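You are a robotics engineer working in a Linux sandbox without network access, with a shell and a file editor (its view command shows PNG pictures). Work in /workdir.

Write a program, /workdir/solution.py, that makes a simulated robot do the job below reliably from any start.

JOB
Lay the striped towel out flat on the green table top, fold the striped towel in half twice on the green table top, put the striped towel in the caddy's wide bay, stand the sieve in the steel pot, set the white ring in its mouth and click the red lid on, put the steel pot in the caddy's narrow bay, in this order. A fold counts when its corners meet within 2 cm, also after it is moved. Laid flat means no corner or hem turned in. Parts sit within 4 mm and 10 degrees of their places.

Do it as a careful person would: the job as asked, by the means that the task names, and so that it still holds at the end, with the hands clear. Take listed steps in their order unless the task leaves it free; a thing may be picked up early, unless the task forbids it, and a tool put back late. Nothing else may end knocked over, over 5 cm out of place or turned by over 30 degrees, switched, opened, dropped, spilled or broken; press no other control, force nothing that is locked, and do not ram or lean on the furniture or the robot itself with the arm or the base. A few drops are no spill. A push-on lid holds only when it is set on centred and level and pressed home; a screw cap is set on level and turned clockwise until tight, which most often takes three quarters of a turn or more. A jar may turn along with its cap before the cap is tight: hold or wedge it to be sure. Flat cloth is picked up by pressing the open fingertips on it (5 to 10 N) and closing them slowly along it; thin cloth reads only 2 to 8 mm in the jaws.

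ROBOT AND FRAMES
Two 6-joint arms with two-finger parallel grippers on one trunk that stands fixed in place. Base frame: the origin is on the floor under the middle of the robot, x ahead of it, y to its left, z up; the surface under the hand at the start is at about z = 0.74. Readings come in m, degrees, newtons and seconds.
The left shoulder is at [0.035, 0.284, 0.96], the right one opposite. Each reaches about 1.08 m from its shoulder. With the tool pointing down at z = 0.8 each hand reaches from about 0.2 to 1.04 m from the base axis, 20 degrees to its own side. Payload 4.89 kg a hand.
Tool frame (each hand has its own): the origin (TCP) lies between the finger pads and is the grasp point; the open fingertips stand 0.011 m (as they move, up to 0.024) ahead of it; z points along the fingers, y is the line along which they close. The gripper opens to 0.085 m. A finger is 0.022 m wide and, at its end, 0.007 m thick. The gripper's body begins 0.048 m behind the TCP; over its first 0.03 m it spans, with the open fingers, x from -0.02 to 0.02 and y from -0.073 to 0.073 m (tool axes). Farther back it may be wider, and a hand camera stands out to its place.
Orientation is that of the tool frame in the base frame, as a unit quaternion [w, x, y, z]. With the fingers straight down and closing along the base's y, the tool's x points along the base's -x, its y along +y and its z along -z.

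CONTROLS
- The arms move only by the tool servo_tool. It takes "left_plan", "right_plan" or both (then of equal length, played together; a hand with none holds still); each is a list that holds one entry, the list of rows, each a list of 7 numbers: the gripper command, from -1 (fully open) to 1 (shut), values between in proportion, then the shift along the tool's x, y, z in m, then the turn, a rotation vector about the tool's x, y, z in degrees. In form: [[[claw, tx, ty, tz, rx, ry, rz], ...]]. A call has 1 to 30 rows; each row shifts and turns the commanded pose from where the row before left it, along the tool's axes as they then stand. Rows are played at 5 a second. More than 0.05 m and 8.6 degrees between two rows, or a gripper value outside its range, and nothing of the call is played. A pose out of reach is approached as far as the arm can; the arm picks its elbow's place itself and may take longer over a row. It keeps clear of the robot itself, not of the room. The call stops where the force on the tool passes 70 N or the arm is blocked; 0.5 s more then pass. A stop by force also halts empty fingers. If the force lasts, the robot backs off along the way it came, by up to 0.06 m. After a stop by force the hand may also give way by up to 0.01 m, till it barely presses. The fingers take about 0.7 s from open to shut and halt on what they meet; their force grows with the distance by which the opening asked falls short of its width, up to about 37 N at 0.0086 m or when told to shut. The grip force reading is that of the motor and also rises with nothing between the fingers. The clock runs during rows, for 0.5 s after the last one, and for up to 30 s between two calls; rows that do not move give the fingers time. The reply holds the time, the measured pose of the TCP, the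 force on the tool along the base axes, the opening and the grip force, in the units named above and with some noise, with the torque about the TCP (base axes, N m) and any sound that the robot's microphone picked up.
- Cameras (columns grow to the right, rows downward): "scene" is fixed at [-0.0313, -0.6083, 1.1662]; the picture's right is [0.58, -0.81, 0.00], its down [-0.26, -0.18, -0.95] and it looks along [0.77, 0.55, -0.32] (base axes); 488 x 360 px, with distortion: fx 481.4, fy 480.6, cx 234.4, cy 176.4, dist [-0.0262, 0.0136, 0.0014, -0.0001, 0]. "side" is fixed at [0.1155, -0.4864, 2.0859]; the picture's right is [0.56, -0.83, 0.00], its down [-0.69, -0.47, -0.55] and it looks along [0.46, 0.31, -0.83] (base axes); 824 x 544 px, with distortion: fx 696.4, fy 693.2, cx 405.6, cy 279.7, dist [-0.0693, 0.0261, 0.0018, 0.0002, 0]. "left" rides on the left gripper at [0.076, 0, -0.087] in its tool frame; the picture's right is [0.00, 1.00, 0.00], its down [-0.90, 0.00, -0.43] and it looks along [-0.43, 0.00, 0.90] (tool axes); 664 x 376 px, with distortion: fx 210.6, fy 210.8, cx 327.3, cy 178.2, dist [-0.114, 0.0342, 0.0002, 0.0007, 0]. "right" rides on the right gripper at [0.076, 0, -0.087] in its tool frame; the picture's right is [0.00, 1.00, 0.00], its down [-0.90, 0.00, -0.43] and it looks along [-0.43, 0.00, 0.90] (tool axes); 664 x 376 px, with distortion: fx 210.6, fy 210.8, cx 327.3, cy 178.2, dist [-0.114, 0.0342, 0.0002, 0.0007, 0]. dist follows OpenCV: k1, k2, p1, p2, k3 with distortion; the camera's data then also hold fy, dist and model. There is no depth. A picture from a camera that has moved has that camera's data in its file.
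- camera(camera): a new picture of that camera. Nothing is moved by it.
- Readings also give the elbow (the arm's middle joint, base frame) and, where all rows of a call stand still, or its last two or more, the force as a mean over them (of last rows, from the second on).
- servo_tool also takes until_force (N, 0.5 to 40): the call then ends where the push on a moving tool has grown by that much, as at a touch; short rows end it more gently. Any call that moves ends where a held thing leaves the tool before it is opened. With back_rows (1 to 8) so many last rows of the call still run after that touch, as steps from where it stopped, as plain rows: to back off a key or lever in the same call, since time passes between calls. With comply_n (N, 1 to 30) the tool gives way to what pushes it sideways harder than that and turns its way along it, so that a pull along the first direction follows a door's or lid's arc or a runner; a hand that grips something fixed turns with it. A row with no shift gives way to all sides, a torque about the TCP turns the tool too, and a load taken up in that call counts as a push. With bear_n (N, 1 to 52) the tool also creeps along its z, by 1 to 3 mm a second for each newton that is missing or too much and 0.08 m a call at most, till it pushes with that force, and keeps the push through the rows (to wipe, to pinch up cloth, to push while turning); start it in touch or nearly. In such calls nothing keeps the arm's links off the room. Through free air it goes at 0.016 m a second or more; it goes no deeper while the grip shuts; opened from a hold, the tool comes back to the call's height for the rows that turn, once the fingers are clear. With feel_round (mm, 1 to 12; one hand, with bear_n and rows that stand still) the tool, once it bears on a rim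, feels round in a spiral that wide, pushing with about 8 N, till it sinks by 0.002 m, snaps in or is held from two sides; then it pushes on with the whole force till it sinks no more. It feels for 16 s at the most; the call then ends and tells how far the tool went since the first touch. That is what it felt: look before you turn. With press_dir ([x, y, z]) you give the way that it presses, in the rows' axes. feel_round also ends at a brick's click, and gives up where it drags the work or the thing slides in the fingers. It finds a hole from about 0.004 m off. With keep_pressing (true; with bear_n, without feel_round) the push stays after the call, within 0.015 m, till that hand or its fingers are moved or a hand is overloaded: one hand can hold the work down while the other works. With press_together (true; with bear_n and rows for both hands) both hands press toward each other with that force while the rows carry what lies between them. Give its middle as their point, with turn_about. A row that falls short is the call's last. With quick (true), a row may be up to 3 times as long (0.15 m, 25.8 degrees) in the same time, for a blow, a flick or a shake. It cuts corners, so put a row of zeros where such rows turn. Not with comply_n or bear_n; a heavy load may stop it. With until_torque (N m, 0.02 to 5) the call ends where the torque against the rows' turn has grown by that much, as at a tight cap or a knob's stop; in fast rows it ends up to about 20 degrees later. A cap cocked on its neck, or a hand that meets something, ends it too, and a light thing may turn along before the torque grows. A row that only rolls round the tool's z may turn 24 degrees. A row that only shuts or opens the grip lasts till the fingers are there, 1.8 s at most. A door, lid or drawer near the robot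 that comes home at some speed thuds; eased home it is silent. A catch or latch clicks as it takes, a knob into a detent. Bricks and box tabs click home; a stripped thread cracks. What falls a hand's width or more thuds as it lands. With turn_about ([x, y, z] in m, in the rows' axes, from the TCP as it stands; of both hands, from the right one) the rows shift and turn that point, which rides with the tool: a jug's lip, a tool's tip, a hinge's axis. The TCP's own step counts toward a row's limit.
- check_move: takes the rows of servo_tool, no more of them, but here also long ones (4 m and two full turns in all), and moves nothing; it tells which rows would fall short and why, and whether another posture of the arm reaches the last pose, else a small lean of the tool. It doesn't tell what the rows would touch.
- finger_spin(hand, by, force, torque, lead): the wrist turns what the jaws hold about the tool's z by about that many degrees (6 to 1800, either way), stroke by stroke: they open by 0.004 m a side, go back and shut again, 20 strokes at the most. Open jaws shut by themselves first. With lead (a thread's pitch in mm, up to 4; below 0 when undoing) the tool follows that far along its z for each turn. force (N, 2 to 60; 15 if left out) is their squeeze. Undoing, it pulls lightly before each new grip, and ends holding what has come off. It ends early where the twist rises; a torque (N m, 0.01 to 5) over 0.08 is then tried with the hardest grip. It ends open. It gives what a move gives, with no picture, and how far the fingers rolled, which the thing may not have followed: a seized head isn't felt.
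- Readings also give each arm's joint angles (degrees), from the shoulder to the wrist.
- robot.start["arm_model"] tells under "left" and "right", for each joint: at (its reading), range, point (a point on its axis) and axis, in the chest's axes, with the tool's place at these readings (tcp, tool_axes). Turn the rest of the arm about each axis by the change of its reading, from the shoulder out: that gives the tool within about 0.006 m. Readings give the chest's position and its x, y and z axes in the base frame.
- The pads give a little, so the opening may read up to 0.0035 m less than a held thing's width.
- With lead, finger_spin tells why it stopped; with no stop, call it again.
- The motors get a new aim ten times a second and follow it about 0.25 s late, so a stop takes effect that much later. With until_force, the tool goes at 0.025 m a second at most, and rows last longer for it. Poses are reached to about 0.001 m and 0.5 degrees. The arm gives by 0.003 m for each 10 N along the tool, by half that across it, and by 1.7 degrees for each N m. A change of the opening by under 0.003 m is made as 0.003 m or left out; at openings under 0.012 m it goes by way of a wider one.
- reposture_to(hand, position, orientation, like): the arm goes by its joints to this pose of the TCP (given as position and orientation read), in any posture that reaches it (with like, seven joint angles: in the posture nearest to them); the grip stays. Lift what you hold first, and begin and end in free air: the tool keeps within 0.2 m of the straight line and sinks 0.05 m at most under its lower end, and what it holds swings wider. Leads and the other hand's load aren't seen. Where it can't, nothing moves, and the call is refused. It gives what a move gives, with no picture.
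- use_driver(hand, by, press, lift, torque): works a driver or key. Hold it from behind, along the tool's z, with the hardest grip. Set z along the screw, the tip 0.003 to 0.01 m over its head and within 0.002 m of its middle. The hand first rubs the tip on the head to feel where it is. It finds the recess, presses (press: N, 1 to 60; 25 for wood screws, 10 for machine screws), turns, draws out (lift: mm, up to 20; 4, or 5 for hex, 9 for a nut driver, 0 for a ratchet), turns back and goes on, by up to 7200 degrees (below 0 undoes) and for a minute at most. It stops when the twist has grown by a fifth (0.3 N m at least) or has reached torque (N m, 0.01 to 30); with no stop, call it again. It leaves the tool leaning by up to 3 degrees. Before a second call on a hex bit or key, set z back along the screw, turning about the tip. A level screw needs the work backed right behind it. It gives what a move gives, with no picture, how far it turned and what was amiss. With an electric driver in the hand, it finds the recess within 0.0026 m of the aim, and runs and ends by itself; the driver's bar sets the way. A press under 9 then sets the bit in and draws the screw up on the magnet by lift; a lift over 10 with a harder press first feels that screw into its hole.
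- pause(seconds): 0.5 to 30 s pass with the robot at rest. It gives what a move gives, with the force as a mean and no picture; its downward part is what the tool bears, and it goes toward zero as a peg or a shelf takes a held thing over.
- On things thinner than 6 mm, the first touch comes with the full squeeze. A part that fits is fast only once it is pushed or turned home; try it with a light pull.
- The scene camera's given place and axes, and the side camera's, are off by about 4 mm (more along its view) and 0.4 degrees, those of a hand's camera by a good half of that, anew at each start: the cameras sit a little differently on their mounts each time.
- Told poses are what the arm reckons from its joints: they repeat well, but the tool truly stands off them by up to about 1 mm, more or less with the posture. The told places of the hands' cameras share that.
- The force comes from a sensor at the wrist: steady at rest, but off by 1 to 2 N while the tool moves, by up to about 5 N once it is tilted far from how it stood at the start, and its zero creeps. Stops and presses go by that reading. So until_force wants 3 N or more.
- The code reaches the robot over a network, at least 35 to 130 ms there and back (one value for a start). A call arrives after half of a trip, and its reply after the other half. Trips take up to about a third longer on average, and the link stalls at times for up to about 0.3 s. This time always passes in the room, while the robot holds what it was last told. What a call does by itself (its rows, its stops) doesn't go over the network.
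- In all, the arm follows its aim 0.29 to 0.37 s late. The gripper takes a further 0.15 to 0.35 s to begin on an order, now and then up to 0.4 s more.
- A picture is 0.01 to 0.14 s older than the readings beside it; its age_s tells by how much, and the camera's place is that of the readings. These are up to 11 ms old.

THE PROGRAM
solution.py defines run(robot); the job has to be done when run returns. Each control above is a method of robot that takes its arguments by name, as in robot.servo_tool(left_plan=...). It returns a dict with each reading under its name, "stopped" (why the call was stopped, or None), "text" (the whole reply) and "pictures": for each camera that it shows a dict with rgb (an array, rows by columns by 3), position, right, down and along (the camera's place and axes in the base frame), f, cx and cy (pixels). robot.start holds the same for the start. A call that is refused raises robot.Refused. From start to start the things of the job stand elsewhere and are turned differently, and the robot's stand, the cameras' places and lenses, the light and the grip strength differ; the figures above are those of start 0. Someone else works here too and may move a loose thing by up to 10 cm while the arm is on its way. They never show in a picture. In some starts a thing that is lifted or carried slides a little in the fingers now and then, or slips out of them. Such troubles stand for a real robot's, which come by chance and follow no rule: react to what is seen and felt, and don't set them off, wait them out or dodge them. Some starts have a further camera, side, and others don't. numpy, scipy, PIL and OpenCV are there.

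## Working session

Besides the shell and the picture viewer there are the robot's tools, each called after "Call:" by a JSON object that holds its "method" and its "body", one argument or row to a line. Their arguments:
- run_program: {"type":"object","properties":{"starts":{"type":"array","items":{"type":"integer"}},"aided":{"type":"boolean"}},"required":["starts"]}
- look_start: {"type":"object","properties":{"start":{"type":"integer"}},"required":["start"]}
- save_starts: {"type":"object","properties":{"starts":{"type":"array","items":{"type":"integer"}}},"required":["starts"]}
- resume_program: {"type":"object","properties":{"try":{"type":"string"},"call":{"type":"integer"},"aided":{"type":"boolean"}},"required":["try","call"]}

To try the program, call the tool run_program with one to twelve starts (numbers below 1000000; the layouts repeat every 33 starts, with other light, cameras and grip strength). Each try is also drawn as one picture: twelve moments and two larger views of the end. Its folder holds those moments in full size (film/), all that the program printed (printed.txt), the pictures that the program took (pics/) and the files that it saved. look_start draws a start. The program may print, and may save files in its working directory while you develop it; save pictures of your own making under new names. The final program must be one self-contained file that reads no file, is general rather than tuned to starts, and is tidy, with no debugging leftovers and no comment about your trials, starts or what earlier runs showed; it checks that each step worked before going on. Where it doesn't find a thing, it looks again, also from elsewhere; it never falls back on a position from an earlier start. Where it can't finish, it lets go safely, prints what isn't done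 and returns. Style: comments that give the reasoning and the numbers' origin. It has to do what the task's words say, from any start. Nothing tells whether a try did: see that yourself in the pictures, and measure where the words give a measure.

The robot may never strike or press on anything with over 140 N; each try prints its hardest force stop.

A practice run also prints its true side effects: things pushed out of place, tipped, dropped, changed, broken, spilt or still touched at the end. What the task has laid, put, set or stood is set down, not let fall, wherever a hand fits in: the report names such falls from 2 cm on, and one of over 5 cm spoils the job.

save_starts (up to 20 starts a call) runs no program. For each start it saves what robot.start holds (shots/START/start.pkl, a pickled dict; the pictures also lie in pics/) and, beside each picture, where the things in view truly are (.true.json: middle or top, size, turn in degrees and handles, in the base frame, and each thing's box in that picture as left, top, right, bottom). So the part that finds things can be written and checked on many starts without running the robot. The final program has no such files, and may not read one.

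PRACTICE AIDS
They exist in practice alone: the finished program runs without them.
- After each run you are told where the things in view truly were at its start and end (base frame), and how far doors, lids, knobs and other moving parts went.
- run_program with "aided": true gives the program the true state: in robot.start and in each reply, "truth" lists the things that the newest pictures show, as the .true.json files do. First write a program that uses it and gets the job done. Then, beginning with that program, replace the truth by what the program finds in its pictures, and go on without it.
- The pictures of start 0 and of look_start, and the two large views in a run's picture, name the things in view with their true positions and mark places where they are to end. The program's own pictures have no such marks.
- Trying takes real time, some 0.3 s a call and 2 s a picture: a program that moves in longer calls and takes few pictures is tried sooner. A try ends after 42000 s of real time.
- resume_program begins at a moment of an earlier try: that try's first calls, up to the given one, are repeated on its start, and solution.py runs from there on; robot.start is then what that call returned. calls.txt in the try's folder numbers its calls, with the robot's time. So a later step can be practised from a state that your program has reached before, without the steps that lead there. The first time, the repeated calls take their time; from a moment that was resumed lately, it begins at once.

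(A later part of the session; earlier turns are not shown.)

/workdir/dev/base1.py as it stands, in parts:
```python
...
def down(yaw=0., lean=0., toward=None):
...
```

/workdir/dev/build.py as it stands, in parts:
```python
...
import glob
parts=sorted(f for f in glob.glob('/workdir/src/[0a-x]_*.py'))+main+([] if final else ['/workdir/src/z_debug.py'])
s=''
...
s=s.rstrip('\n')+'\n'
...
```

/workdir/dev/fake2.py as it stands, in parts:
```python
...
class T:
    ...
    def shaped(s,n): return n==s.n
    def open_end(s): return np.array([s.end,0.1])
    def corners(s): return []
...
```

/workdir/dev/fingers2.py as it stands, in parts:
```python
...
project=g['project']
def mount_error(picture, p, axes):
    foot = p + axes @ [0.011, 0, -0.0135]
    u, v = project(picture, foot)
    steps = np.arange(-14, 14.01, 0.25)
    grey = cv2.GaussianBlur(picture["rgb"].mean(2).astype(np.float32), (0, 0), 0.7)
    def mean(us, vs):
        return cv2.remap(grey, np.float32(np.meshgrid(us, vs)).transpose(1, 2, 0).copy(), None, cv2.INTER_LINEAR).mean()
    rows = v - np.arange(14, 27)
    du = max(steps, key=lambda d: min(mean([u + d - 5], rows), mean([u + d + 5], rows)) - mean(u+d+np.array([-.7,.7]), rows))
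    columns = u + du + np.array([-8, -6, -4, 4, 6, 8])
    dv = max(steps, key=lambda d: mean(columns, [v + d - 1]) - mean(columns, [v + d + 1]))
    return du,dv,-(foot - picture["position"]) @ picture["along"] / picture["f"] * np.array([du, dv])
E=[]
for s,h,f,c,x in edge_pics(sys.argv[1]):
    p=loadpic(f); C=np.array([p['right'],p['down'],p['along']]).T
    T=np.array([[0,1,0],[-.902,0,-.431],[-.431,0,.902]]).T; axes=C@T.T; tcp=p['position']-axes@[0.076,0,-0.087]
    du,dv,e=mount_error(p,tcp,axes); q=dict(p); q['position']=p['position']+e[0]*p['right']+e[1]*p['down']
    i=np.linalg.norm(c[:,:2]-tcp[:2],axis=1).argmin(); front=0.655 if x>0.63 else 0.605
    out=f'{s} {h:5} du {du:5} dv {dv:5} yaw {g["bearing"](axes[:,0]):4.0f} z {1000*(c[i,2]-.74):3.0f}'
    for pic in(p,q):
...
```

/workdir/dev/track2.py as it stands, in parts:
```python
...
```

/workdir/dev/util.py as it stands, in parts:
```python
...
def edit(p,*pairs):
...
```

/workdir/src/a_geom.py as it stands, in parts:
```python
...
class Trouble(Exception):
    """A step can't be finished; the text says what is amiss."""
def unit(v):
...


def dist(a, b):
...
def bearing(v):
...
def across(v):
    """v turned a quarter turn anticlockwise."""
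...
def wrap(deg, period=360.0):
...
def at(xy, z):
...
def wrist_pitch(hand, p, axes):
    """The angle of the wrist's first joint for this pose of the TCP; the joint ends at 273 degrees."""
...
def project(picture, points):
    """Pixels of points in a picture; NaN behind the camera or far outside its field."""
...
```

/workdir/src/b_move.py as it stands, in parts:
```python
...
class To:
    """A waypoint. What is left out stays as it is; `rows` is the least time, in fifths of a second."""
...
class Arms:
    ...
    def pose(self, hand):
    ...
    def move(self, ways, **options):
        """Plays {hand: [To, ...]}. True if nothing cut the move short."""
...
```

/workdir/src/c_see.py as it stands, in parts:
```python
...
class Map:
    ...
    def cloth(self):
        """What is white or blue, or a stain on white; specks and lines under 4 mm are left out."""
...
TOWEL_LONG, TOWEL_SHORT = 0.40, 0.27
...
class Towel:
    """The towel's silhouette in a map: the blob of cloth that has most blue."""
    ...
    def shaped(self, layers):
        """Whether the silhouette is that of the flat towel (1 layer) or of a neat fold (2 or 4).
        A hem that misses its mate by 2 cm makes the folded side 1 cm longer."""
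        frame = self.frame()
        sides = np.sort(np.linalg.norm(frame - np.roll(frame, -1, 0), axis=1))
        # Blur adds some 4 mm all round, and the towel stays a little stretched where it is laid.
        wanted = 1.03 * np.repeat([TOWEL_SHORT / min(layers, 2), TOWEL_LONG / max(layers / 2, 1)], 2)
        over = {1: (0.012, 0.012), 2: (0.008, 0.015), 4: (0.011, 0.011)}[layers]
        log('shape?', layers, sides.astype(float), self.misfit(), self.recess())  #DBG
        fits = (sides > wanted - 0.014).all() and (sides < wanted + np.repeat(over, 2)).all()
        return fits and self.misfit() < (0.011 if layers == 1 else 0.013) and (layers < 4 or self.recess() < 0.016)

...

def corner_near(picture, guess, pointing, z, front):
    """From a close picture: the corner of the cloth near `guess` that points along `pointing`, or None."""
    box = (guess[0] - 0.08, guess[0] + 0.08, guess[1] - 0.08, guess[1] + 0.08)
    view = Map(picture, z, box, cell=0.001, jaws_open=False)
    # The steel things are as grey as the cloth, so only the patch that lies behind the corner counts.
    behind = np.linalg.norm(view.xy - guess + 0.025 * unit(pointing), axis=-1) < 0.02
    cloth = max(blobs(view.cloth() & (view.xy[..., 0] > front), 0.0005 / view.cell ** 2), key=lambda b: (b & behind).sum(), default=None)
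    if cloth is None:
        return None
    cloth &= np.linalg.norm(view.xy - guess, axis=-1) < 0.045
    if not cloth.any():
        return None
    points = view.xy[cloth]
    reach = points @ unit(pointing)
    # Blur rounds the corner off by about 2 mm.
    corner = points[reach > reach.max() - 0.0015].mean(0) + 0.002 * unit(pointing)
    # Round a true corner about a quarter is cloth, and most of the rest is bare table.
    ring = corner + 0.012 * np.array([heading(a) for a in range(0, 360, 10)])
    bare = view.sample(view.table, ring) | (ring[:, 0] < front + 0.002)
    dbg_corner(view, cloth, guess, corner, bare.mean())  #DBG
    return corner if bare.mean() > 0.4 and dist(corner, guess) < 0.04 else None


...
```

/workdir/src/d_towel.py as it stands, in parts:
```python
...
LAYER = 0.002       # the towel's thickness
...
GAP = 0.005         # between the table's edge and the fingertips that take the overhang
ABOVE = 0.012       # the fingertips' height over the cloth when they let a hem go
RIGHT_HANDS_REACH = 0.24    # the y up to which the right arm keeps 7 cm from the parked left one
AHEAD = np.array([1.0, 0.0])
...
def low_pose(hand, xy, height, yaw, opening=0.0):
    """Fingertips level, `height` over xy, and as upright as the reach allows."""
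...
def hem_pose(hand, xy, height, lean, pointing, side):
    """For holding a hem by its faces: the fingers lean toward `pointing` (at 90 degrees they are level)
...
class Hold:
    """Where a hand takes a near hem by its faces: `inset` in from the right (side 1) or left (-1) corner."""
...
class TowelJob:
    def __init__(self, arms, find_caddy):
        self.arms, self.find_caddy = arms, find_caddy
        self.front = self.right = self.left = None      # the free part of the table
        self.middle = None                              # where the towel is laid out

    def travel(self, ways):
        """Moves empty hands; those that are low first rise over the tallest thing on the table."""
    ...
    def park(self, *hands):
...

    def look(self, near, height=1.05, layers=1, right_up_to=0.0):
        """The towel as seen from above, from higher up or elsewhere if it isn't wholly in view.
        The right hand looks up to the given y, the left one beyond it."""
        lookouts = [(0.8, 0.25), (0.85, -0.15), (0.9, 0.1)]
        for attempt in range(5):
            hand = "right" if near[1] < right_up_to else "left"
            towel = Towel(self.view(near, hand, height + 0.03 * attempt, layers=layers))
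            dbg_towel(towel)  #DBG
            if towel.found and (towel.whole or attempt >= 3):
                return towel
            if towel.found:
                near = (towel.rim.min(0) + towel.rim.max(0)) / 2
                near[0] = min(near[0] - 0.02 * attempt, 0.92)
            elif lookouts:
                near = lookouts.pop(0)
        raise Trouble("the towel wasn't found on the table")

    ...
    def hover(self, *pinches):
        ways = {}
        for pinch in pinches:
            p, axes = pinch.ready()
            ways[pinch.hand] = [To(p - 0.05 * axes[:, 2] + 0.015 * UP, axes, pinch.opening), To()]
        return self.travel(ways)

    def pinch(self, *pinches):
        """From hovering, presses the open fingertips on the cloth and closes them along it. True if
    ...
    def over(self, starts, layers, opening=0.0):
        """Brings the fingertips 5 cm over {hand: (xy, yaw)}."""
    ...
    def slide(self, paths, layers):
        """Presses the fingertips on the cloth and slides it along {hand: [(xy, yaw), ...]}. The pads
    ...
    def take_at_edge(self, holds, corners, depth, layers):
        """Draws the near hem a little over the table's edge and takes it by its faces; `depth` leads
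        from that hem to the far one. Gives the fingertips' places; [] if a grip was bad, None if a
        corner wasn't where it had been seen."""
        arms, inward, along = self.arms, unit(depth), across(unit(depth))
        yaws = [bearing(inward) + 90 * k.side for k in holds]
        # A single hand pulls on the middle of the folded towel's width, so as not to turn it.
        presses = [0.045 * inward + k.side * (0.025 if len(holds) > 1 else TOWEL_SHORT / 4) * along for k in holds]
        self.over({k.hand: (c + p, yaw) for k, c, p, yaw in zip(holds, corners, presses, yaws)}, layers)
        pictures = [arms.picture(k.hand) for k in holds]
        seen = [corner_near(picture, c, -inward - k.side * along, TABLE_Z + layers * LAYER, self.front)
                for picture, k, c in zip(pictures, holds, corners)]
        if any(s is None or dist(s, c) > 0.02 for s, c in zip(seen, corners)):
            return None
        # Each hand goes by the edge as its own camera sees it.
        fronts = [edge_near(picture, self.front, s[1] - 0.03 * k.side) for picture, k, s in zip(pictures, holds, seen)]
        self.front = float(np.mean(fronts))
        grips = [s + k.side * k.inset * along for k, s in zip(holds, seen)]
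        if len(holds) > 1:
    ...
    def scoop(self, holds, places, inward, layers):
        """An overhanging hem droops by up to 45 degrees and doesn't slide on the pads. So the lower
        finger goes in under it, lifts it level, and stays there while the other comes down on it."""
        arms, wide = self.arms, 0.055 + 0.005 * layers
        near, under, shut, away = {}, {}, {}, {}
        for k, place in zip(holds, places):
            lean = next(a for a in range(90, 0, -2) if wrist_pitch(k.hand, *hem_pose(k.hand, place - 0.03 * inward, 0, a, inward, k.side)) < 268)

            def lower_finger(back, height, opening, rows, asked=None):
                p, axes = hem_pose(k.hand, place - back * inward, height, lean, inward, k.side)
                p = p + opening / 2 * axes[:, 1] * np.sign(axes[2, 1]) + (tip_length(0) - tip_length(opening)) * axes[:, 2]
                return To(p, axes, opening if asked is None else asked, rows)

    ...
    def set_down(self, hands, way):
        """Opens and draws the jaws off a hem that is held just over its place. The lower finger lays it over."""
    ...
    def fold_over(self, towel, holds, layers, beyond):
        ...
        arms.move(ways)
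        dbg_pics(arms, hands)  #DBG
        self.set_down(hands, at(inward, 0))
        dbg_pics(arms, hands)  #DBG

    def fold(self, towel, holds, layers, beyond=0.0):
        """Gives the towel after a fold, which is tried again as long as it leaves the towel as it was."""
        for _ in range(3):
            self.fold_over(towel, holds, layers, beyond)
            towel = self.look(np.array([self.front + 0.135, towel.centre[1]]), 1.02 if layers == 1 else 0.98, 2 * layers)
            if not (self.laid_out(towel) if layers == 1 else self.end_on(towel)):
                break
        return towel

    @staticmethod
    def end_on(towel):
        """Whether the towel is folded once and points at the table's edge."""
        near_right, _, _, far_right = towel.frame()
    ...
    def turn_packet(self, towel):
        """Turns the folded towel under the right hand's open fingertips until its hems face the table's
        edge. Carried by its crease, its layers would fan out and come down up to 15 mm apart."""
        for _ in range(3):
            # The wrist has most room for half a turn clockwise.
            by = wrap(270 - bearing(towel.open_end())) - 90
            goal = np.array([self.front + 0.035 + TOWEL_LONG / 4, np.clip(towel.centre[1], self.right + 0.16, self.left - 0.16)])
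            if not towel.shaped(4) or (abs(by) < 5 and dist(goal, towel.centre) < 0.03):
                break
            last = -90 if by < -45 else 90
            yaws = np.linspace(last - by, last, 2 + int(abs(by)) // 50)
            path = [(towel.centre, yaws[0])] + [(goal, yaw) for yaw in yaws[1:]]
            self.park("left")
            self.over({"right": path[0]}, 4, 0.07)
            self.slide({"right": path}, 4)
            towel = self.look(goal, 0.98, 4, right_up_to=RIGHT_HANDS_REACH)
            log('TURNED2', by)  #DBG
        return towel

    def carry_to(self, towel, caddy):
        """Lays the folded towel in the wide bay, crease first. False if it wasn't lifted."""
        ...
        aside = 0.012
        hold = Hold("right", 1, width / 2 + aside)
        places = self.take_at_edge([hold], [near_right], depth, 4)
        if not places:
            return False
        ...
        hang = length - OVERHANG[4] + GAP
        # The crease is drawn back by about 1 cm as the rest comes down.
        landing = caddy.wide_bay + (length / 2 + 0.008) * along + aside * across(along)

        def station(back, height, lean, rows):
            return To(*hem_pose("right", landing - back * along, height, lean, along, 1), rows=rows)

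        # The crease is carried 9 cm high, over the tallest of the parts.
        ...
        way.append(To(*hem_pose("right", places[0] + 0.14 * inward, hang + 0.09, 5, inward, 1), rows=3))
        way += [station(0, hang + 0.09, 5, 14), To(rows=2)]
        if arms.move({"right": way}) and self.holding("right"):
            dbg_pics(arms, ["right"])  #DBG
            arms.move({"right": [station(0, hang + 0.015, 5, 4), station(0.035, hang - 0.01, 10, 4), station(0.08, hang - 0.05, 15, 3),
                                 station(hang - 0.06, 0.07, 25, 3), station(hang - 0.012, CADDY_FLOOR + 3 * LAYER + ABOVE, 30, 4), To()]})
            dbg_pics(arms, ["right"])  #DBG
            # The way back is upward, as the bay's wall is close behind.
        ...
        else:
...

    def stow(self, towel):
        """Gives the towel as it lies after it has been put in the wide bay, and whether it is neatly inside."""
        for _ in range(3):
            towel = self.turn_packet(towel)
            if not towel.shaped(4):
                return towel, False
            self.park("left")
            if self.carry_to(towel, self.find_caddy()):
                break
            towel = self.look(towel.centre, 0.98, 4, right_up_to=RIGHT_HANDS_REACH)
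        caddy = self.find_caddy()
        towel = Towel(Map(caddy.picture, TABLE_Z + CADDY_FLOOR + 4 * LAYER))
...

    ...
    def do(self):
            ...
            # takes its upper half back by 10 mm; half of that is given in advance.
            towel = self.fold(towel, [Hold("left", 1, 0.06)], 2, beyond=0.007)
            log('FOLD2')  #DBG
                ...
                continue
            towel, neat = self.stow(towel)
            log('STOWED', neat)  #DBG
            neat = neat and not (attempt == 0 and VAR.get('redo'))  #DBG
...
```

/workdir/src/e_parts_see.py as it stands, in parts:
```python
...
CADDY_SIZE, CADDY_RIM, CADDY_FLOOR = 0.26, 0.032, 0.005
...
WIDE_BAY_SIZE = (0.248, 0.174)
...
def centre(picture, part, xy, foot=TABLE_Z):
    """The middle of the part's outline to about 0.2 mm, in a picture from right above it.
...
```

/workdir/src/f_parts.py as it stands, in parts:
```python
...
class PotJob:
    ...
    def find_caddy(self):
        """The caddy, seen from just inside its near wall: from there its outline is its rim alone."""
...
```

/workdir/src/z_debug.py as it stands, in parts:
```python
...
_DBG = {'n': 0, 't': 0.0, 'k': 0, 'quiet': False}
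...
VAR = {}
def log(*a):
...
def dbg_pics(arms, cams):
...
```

```bash
cd /workdir
python3 - <<'EOF'
import sys; sys.path.insert(0,'dev'); from util import edit
edit('src/c_see.py',('''def corner_near(picture,''','''def mount_error(picture, p, axes):
    """How far a hand camera sits off its told place, as (right, down), from a picture of the shut jaws.
    It is some 2 mm, and a fold would double that. The slit between the grey pads gives the one
    direction, and the edge where they end, 13.5 mm behind the TCP, the other."""
    pads_end = p + axes @ [0.011, 0, -0.0135]
    u, v = project(picture, pads_end)
    grey = cv2.GaussianBlur(picture["rgb"].mean(2).astype(np.float32), (0, 0), 0.7)

    def mean(columns, rows):
        return cv2.remap(grey, *np.float32(np.meshgrid(columns, rows)), cv2.INTER_LINEAR).mean()

    steps, rows = np.arange(-14, 14, 0.25), v - np.arange(14, 27)
    slit = max(u + steps, key=lambda c: min(mean(c - 5, rows), mean(c + 5, rows)) - mean([c - 0.7, c + 0.7], rows))
    columns = slit + np.array([-8, -6, -4, 4, 6, 8])
    end = max(v + steps, key=lambda r: mean(columns, r - 1) - mean(columns, r + 1))
    return np.array([u - slit, v - end]) * ((pads_end - picture["position"]) @ picture["along"]) / picture["f"]


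def corner_near(picture,'''))
edit('src/d_towel.py',
('''        self.middle = None                              # where the towel is laid out
''','''        self.middle = None                              # where the towel is laid out
        self.mount_errors = {}
'''),
('''    def look(self, near,''','''    def close_up(self, hand):
        """A picture with the camera's place corrected. The hand's first one has to show its empty jaws shut."""
        picture = self.arms.picture(hand)
        if hand not in self.mount_errors:
            self.mount_errors[hand] = mount_error(picture, *self.arms.pose(hand))
            log('mount', hand, self.mount_errors[hand])  #DBG
        return {**picture, "position": picture["position"] + self.mount_errors[hand] @ [picture["right"], picture["down"]]}

    def look(self, near,'''),
('''        pictures = [arms.picture(k.hand) for k in holds]
''','''        pictures = [self.close_up(k.hand) for k in holds]
'''),
('''        arms, inward, along = self.arms, unit(depth), across(unit(depth))
''','''        inward, along = unit(depth), across(unit(depth))
'''),
('''            lean = next(a for a in range(90, 0, -2) if wrist_pitch(k.hand, *hem_pose(k.hand, place - 0.03 * inward, 0, a, inward, k.side)) < 268)
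''','''            lean = next(a for a in range(90, 0, -2) if wrist_pitch(k.hand, *hem_pose(k.hand, place - 0.03 * inward, 0, a, inward, k.side)) < 268)
            lean = min(lean, VAR.get('lean', 90)) if layers == 4 else lean  #DBG
'''),
('''        ways = {}
        for k, p in zip(holds, places):
            guess = p + (0.03 + GAP + half) * inward - k.side * k.inset * along
            corner = corner_near(arms.picture(k.hand), guess, inward - k.side * along, level, self.front)
            # The curve that the cloth hangs in when it is let go puts the hem 2 mm further.
            end = (guess if corner is None else corner) + k.side * k.inset * along + (beyond - bite - 0.002) * inward
''','''        ways, corners = {}, []
        for k, p in zip(holds, places):
            guess = p + (0.03 + GAP + half) * inward - k.side * k.inset * along
            corner = corner_near(self.close_up(k.hand), guess, inward - k.side * along, level, self.front)
            corners.append(guess if corner is None else corner)
            # The sag of the overhang draws its corners in by 3 mm before the jaws close. The curve that
            # the cloth hangs in puts the hem 2 mm further; the right hand, less leant, leaves it 2 mm short.
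            short = 0.002 if k.hand == "right" else -0.002
            end = corners[-1] + k.side * (k.inset - 0.003) * along + (beyond + short - bite) * inward
'''),
('''        self.set_down(hands, at(inward, 0))
        dbg_pics(arms, hands)  #DBG
''','''        self.set_down(hands, at(inward, 0))
        dbg_pics(arms, hands)  #DBG
        if layers == 1:
            self.stroke(holds, corners)

    def stroke(self, holds, corners):
        """Passes the fingertips outward over the corners of the first fold, just clear of flat cloth.
        A corner that has stayed curled up would be turned in by the second fold."""
        ways = {}
        for k, corner in zip(holds, corners):
            outward = unit([1, -k.side])
            ways[k.hand] = [To(*low_pose(k.hand, corner - back * outward, 2 * LAYER + height, 90 * k.side), 0, rows)
                            for back, height, rows in ((0.06, 0.04, 3), (0.06, 0.008, 2), (0.04, 0.002, 2), (0.008, 0.001, 3), (0.008, 0.05, 2))]
        self.arms.move(ways)
'''),
('''under the right hand's open fingertips''','''under the left hand's open fingertips'''),
('''            # The wrist has most room for half a turn clockwise.
            by = wrap(270 - bearing(towel.open_end())) - 90
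            goal = np.array([self.front + 0.035 + TOWEL_LONG / 4, np.clip(towel.centre[1], self.right + 0.16, self.left - 0.16)])
            if not towel.shaped(4) or (abs(by) < 5 and dist(goal, towel.centre) < 0.03):
                break
            last = -90 if by < -45 else 90
            yaws = np.linspace(last - by, last, 2 + int(abs(by)) // 50)
            path = [(towel.centre, yaws[0])] + [(goal, yaw) for yaw in yaws[1:]]
            self.park("left")
            self.over({"right": path[0]}, 4, 0.07)
            self.slide({"right": path}, 4)
            towel = self.look(goal, 0.98, 4, right_up_to=RIGHT_HANDS_REACH)
            log('TURNED2', by)  #DBG
        return towel
''','''            if not towel.shaped(4) or self.hems_on(towel):
                break
            by = wrap(180 - bearing(towel.open_end()))
            goal = np.array([self.front + 0.035 + TOWEL_LONG / 4, np.clip(0.15, self.right + 0.16, self.left - 0.16)])
            # The wrist turns as far to the one side of straight ahead as to the other.
            yaws = np.linspace(-by / 2, by / 2, 2 + int(abs(by)) // 50)
            path = [(towel.centre, yaws[0])] + [(goal, yaw) for yaw in yaws[1:]]
            self.over({"left": path[0]}, 4, 0.07)
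            self.slide({"left": path}, 4)
            towel = self.look(goal, 0.98, 4)
            log('TURNED2', by)  #DBG
        return towel

    @staticmethod
    def hems_on(towel):
        """Whether the towel is folded twice and lies with its hems square to the table's edge."""
        return towel.shaped(4) and towel.open_end() @ AHEAD < -0.993 and towel.centre[1] < RIGHT_HANDS_REACH
'''),
('''        hold = Hold("right", 1, width / 2 + aside)
        places = self.take_at_edge([hold], [near_right], depth, 4)
''','''        hold = Hold("right", -1, width / 2 - aside)
        hold.side = VAR.get('side', -1)  #DBG
        near_left = near_left if hold.side < 0 else near_right  #DBG
        places = self.take_at_edge([hold], [near_left], depth, 4)
'''),
('''        # The crease is drawn back by about 1 cm as the rest comes down.
        landing = caddy.wide_bay + (length / 2 + 0.008) * along + aside * across(along)

        def station(back, height, lean, rows):
            return To(*hem_pose("right", landing - back * along, height, lean, along, 1), rows=rows)
''','''        side = hold.side * (-1 if VAR.get('flip') else 1)  #DBG
        floor = VAR.get('floor', CADDY_FLOOR)  #DBG
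        # The fingertips end 47 mm from the near wall, which leaves the leaning finger 1 cm clear of it.
        end = caddy.wide_bay - (WIDE_BAY_SIZE[0] / 2 - 0.047) * along - side * aside * across(along)

        def station(ahead, height, lean, rows):
            return To(*hem_pose("right", end + ahead * along, floor + height, lean, along, side), rows=rows)
'''),
('''        way += [station(0, hang + 0.09, 5, 14), To(rows=2)]
''','''        way += [station(0.23, hang + 0.085, 5, 14), To(rows=2)]
'''),
('''            arms.move({"right": [station(0, hang + 0.015, 5, 4), station(0.035, hang - 0.01, 10, 4), station(0.08, hang - 0.05, 15, 3),
                                 station(hang - 0.06, 0.07, 25, 3), station(hang - 0.012, CADDY_FLOOR + 3 * LAYER + ABOVE, 30, 4), To()]})
''','''            # It comes down behind the far wall and is drawn in over it along the curve of a dragged
            # chain. With any slack, the lowest layer would bulge out backward and stay so.
            arms.move({"right": [station(0.23, hang + 0.005, 5, 4), station(0.185, 0.17, 10, 4), station(0.117, 0.13, 15, 4), station(0.06, 0.09, 25, 4),
                                 station(0.015, 0.048, 30, 4), station(0, 3 * LAYER + ABOVE, 30, 3), To()]})
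'''),
('''            towel = self.turn_packet(towel)
            if not towel.shaped(4):
                return towel, False
            self.park("left")
            if self.carry_to(towel, self.find_caddy()):
                break
            towel = self.look(towel.centre, 0.98, 4, right_up_to=RIGHT_HANDS_REACH)
''','''            towel = self.turn_packet(towel)
            if not self.hems_on(towel):
                return towel, False
            self.park("left")
            if self.carry_to(towel, self.find_caddy()):
                break
            towel = self.look(towel.centre, 0.98, 4)
'''),
('''2, beyond=0.007)''','''2, beyond=0.002)'''),
('''            towel, neat = self.stow(towel)
''','''            if 'trials' in VAR: return dbg_trials(self, towel)  #DBG
            towel, neat = self.stow(towel)
'''),
)
edit('src/c_see.py',('(0.011 if layers == 1 else 0.013)','(0.009 if layers == 1 else 0.013)'))
open('src/z_debug.py','a').write('''def dbg_trials(job, towel):
    Towel.shaped = lambda s, n: abs(s.area / (0.113 / n) - 1) < 0.25
    class Table: narrow_side = np.array([0, -1.]); wide_bay = np.array([job.front + 0.13, 0.15])
    for i, (flip, lean) in enumerate(VAR['trials']):
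        last = i == len(VAR['trials']) - 1
        for _ in range(2):
            towel = job.turn_packet(towel)
            if not job.hems_on(towel): raise Trouble('not hems on')
            c = np.array(_DBG['truth']['striped towel']['own_corners'])
            VAR.update(flip=flip, lean=lean, floor=CADDY_FLOOR if last else 0, side=-1 if c[:, 1].mean() > towel.centre[1] else 1)
            log('TRIAL', flip, lean, int(last))
            job.park('left')
            ok = job.carry_to(towel, job.find_caddy() if last else Table)
            if ok and last: job.find_caddy(); break
            towel = job.look(Table.wide_bay, 0.98, 4, right_up_to=1)
            if ok: break
            log('MISSED')
        log('STOWED', ok)
    raise Trouble('trials over')
''')
EOF
grep -n "right_up_to" src/*.py; python3 dev/build.py; for a in "0 0" "0 0.1" "0.05 0"; do echo "== $a"; echo '[{}]' > /tmp/var.json; timeout 500 python3 dev/fake2.py $a 2>&1 | tail -8; done
```

```text
src/d_towel.py:153:    def look(self, near, height=1.05, layers=1, right_up_to=0.0):
src/d_towel.py:158:            hand = "right" if near[1] < right_up_to else "left"
src/z_debug.py:93:            towel = job.look(Table.wide_bay, 0.98, 4, right_up_to=1)
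1866 lines
== 0 0
The job is done.
== 0 0.1
The job is done.
== 0.05 0
CLOSE 29.2 0.065 ('w1', 'hand') {'left': array([1.034 , 0.2366, 0.7636]), 'right': array([0.721 , 0.1482, 0.761 ])}
CLOSE 33.5 0.065 ('w1', 'hand') {'left': array([1.0346, 0.2367, 0.8238]), 'right': array([0.721 , 0.1482, 0.8209])}
CLOSE 34.6 0.065 ('w1', 'hand') {'left': array([0.8478, 0.1974, 1.129 ]), 'right': array([ 0.62, -0.25,  1.02])}
CLOSE 159.2 0.065 ('w1', 'hand') {'left': array([1.034 , 0.2366, 0.7636]), 'right': array([0.721 , 0.1482, 0.761 ])}
CLOSE 163.5 0.065 ('w1', 'hand') {'left': array([1.0346, 0.2367, 0.8238]), 'right': array([0.721 , 0.1482, 0.8209])}
CLOSE 164.6 0.065 ('w1', 'hand') {'left': array([0.8478, 0.1974, 1.129 ]), 'right': array([ 0.62, -0.25,  1.02])}
The job is done.
```

```bash
cd /workdir; ls; wc -l src/*; cat /tmp/var.json; cat /tmp/ctr
```

```text
dev
pics
runs
shots
solution.py
src
start0
  154 src/a_geom.py
  107 src/b_move.py
  354 src/c_see.py
  713 src/d_towel.py
  134 src/e_parts_see.py
  273 src/f_parts.py
   24 src/y_main.py
   97 src/z_debug.py
 1856 total
[{}]
12
```

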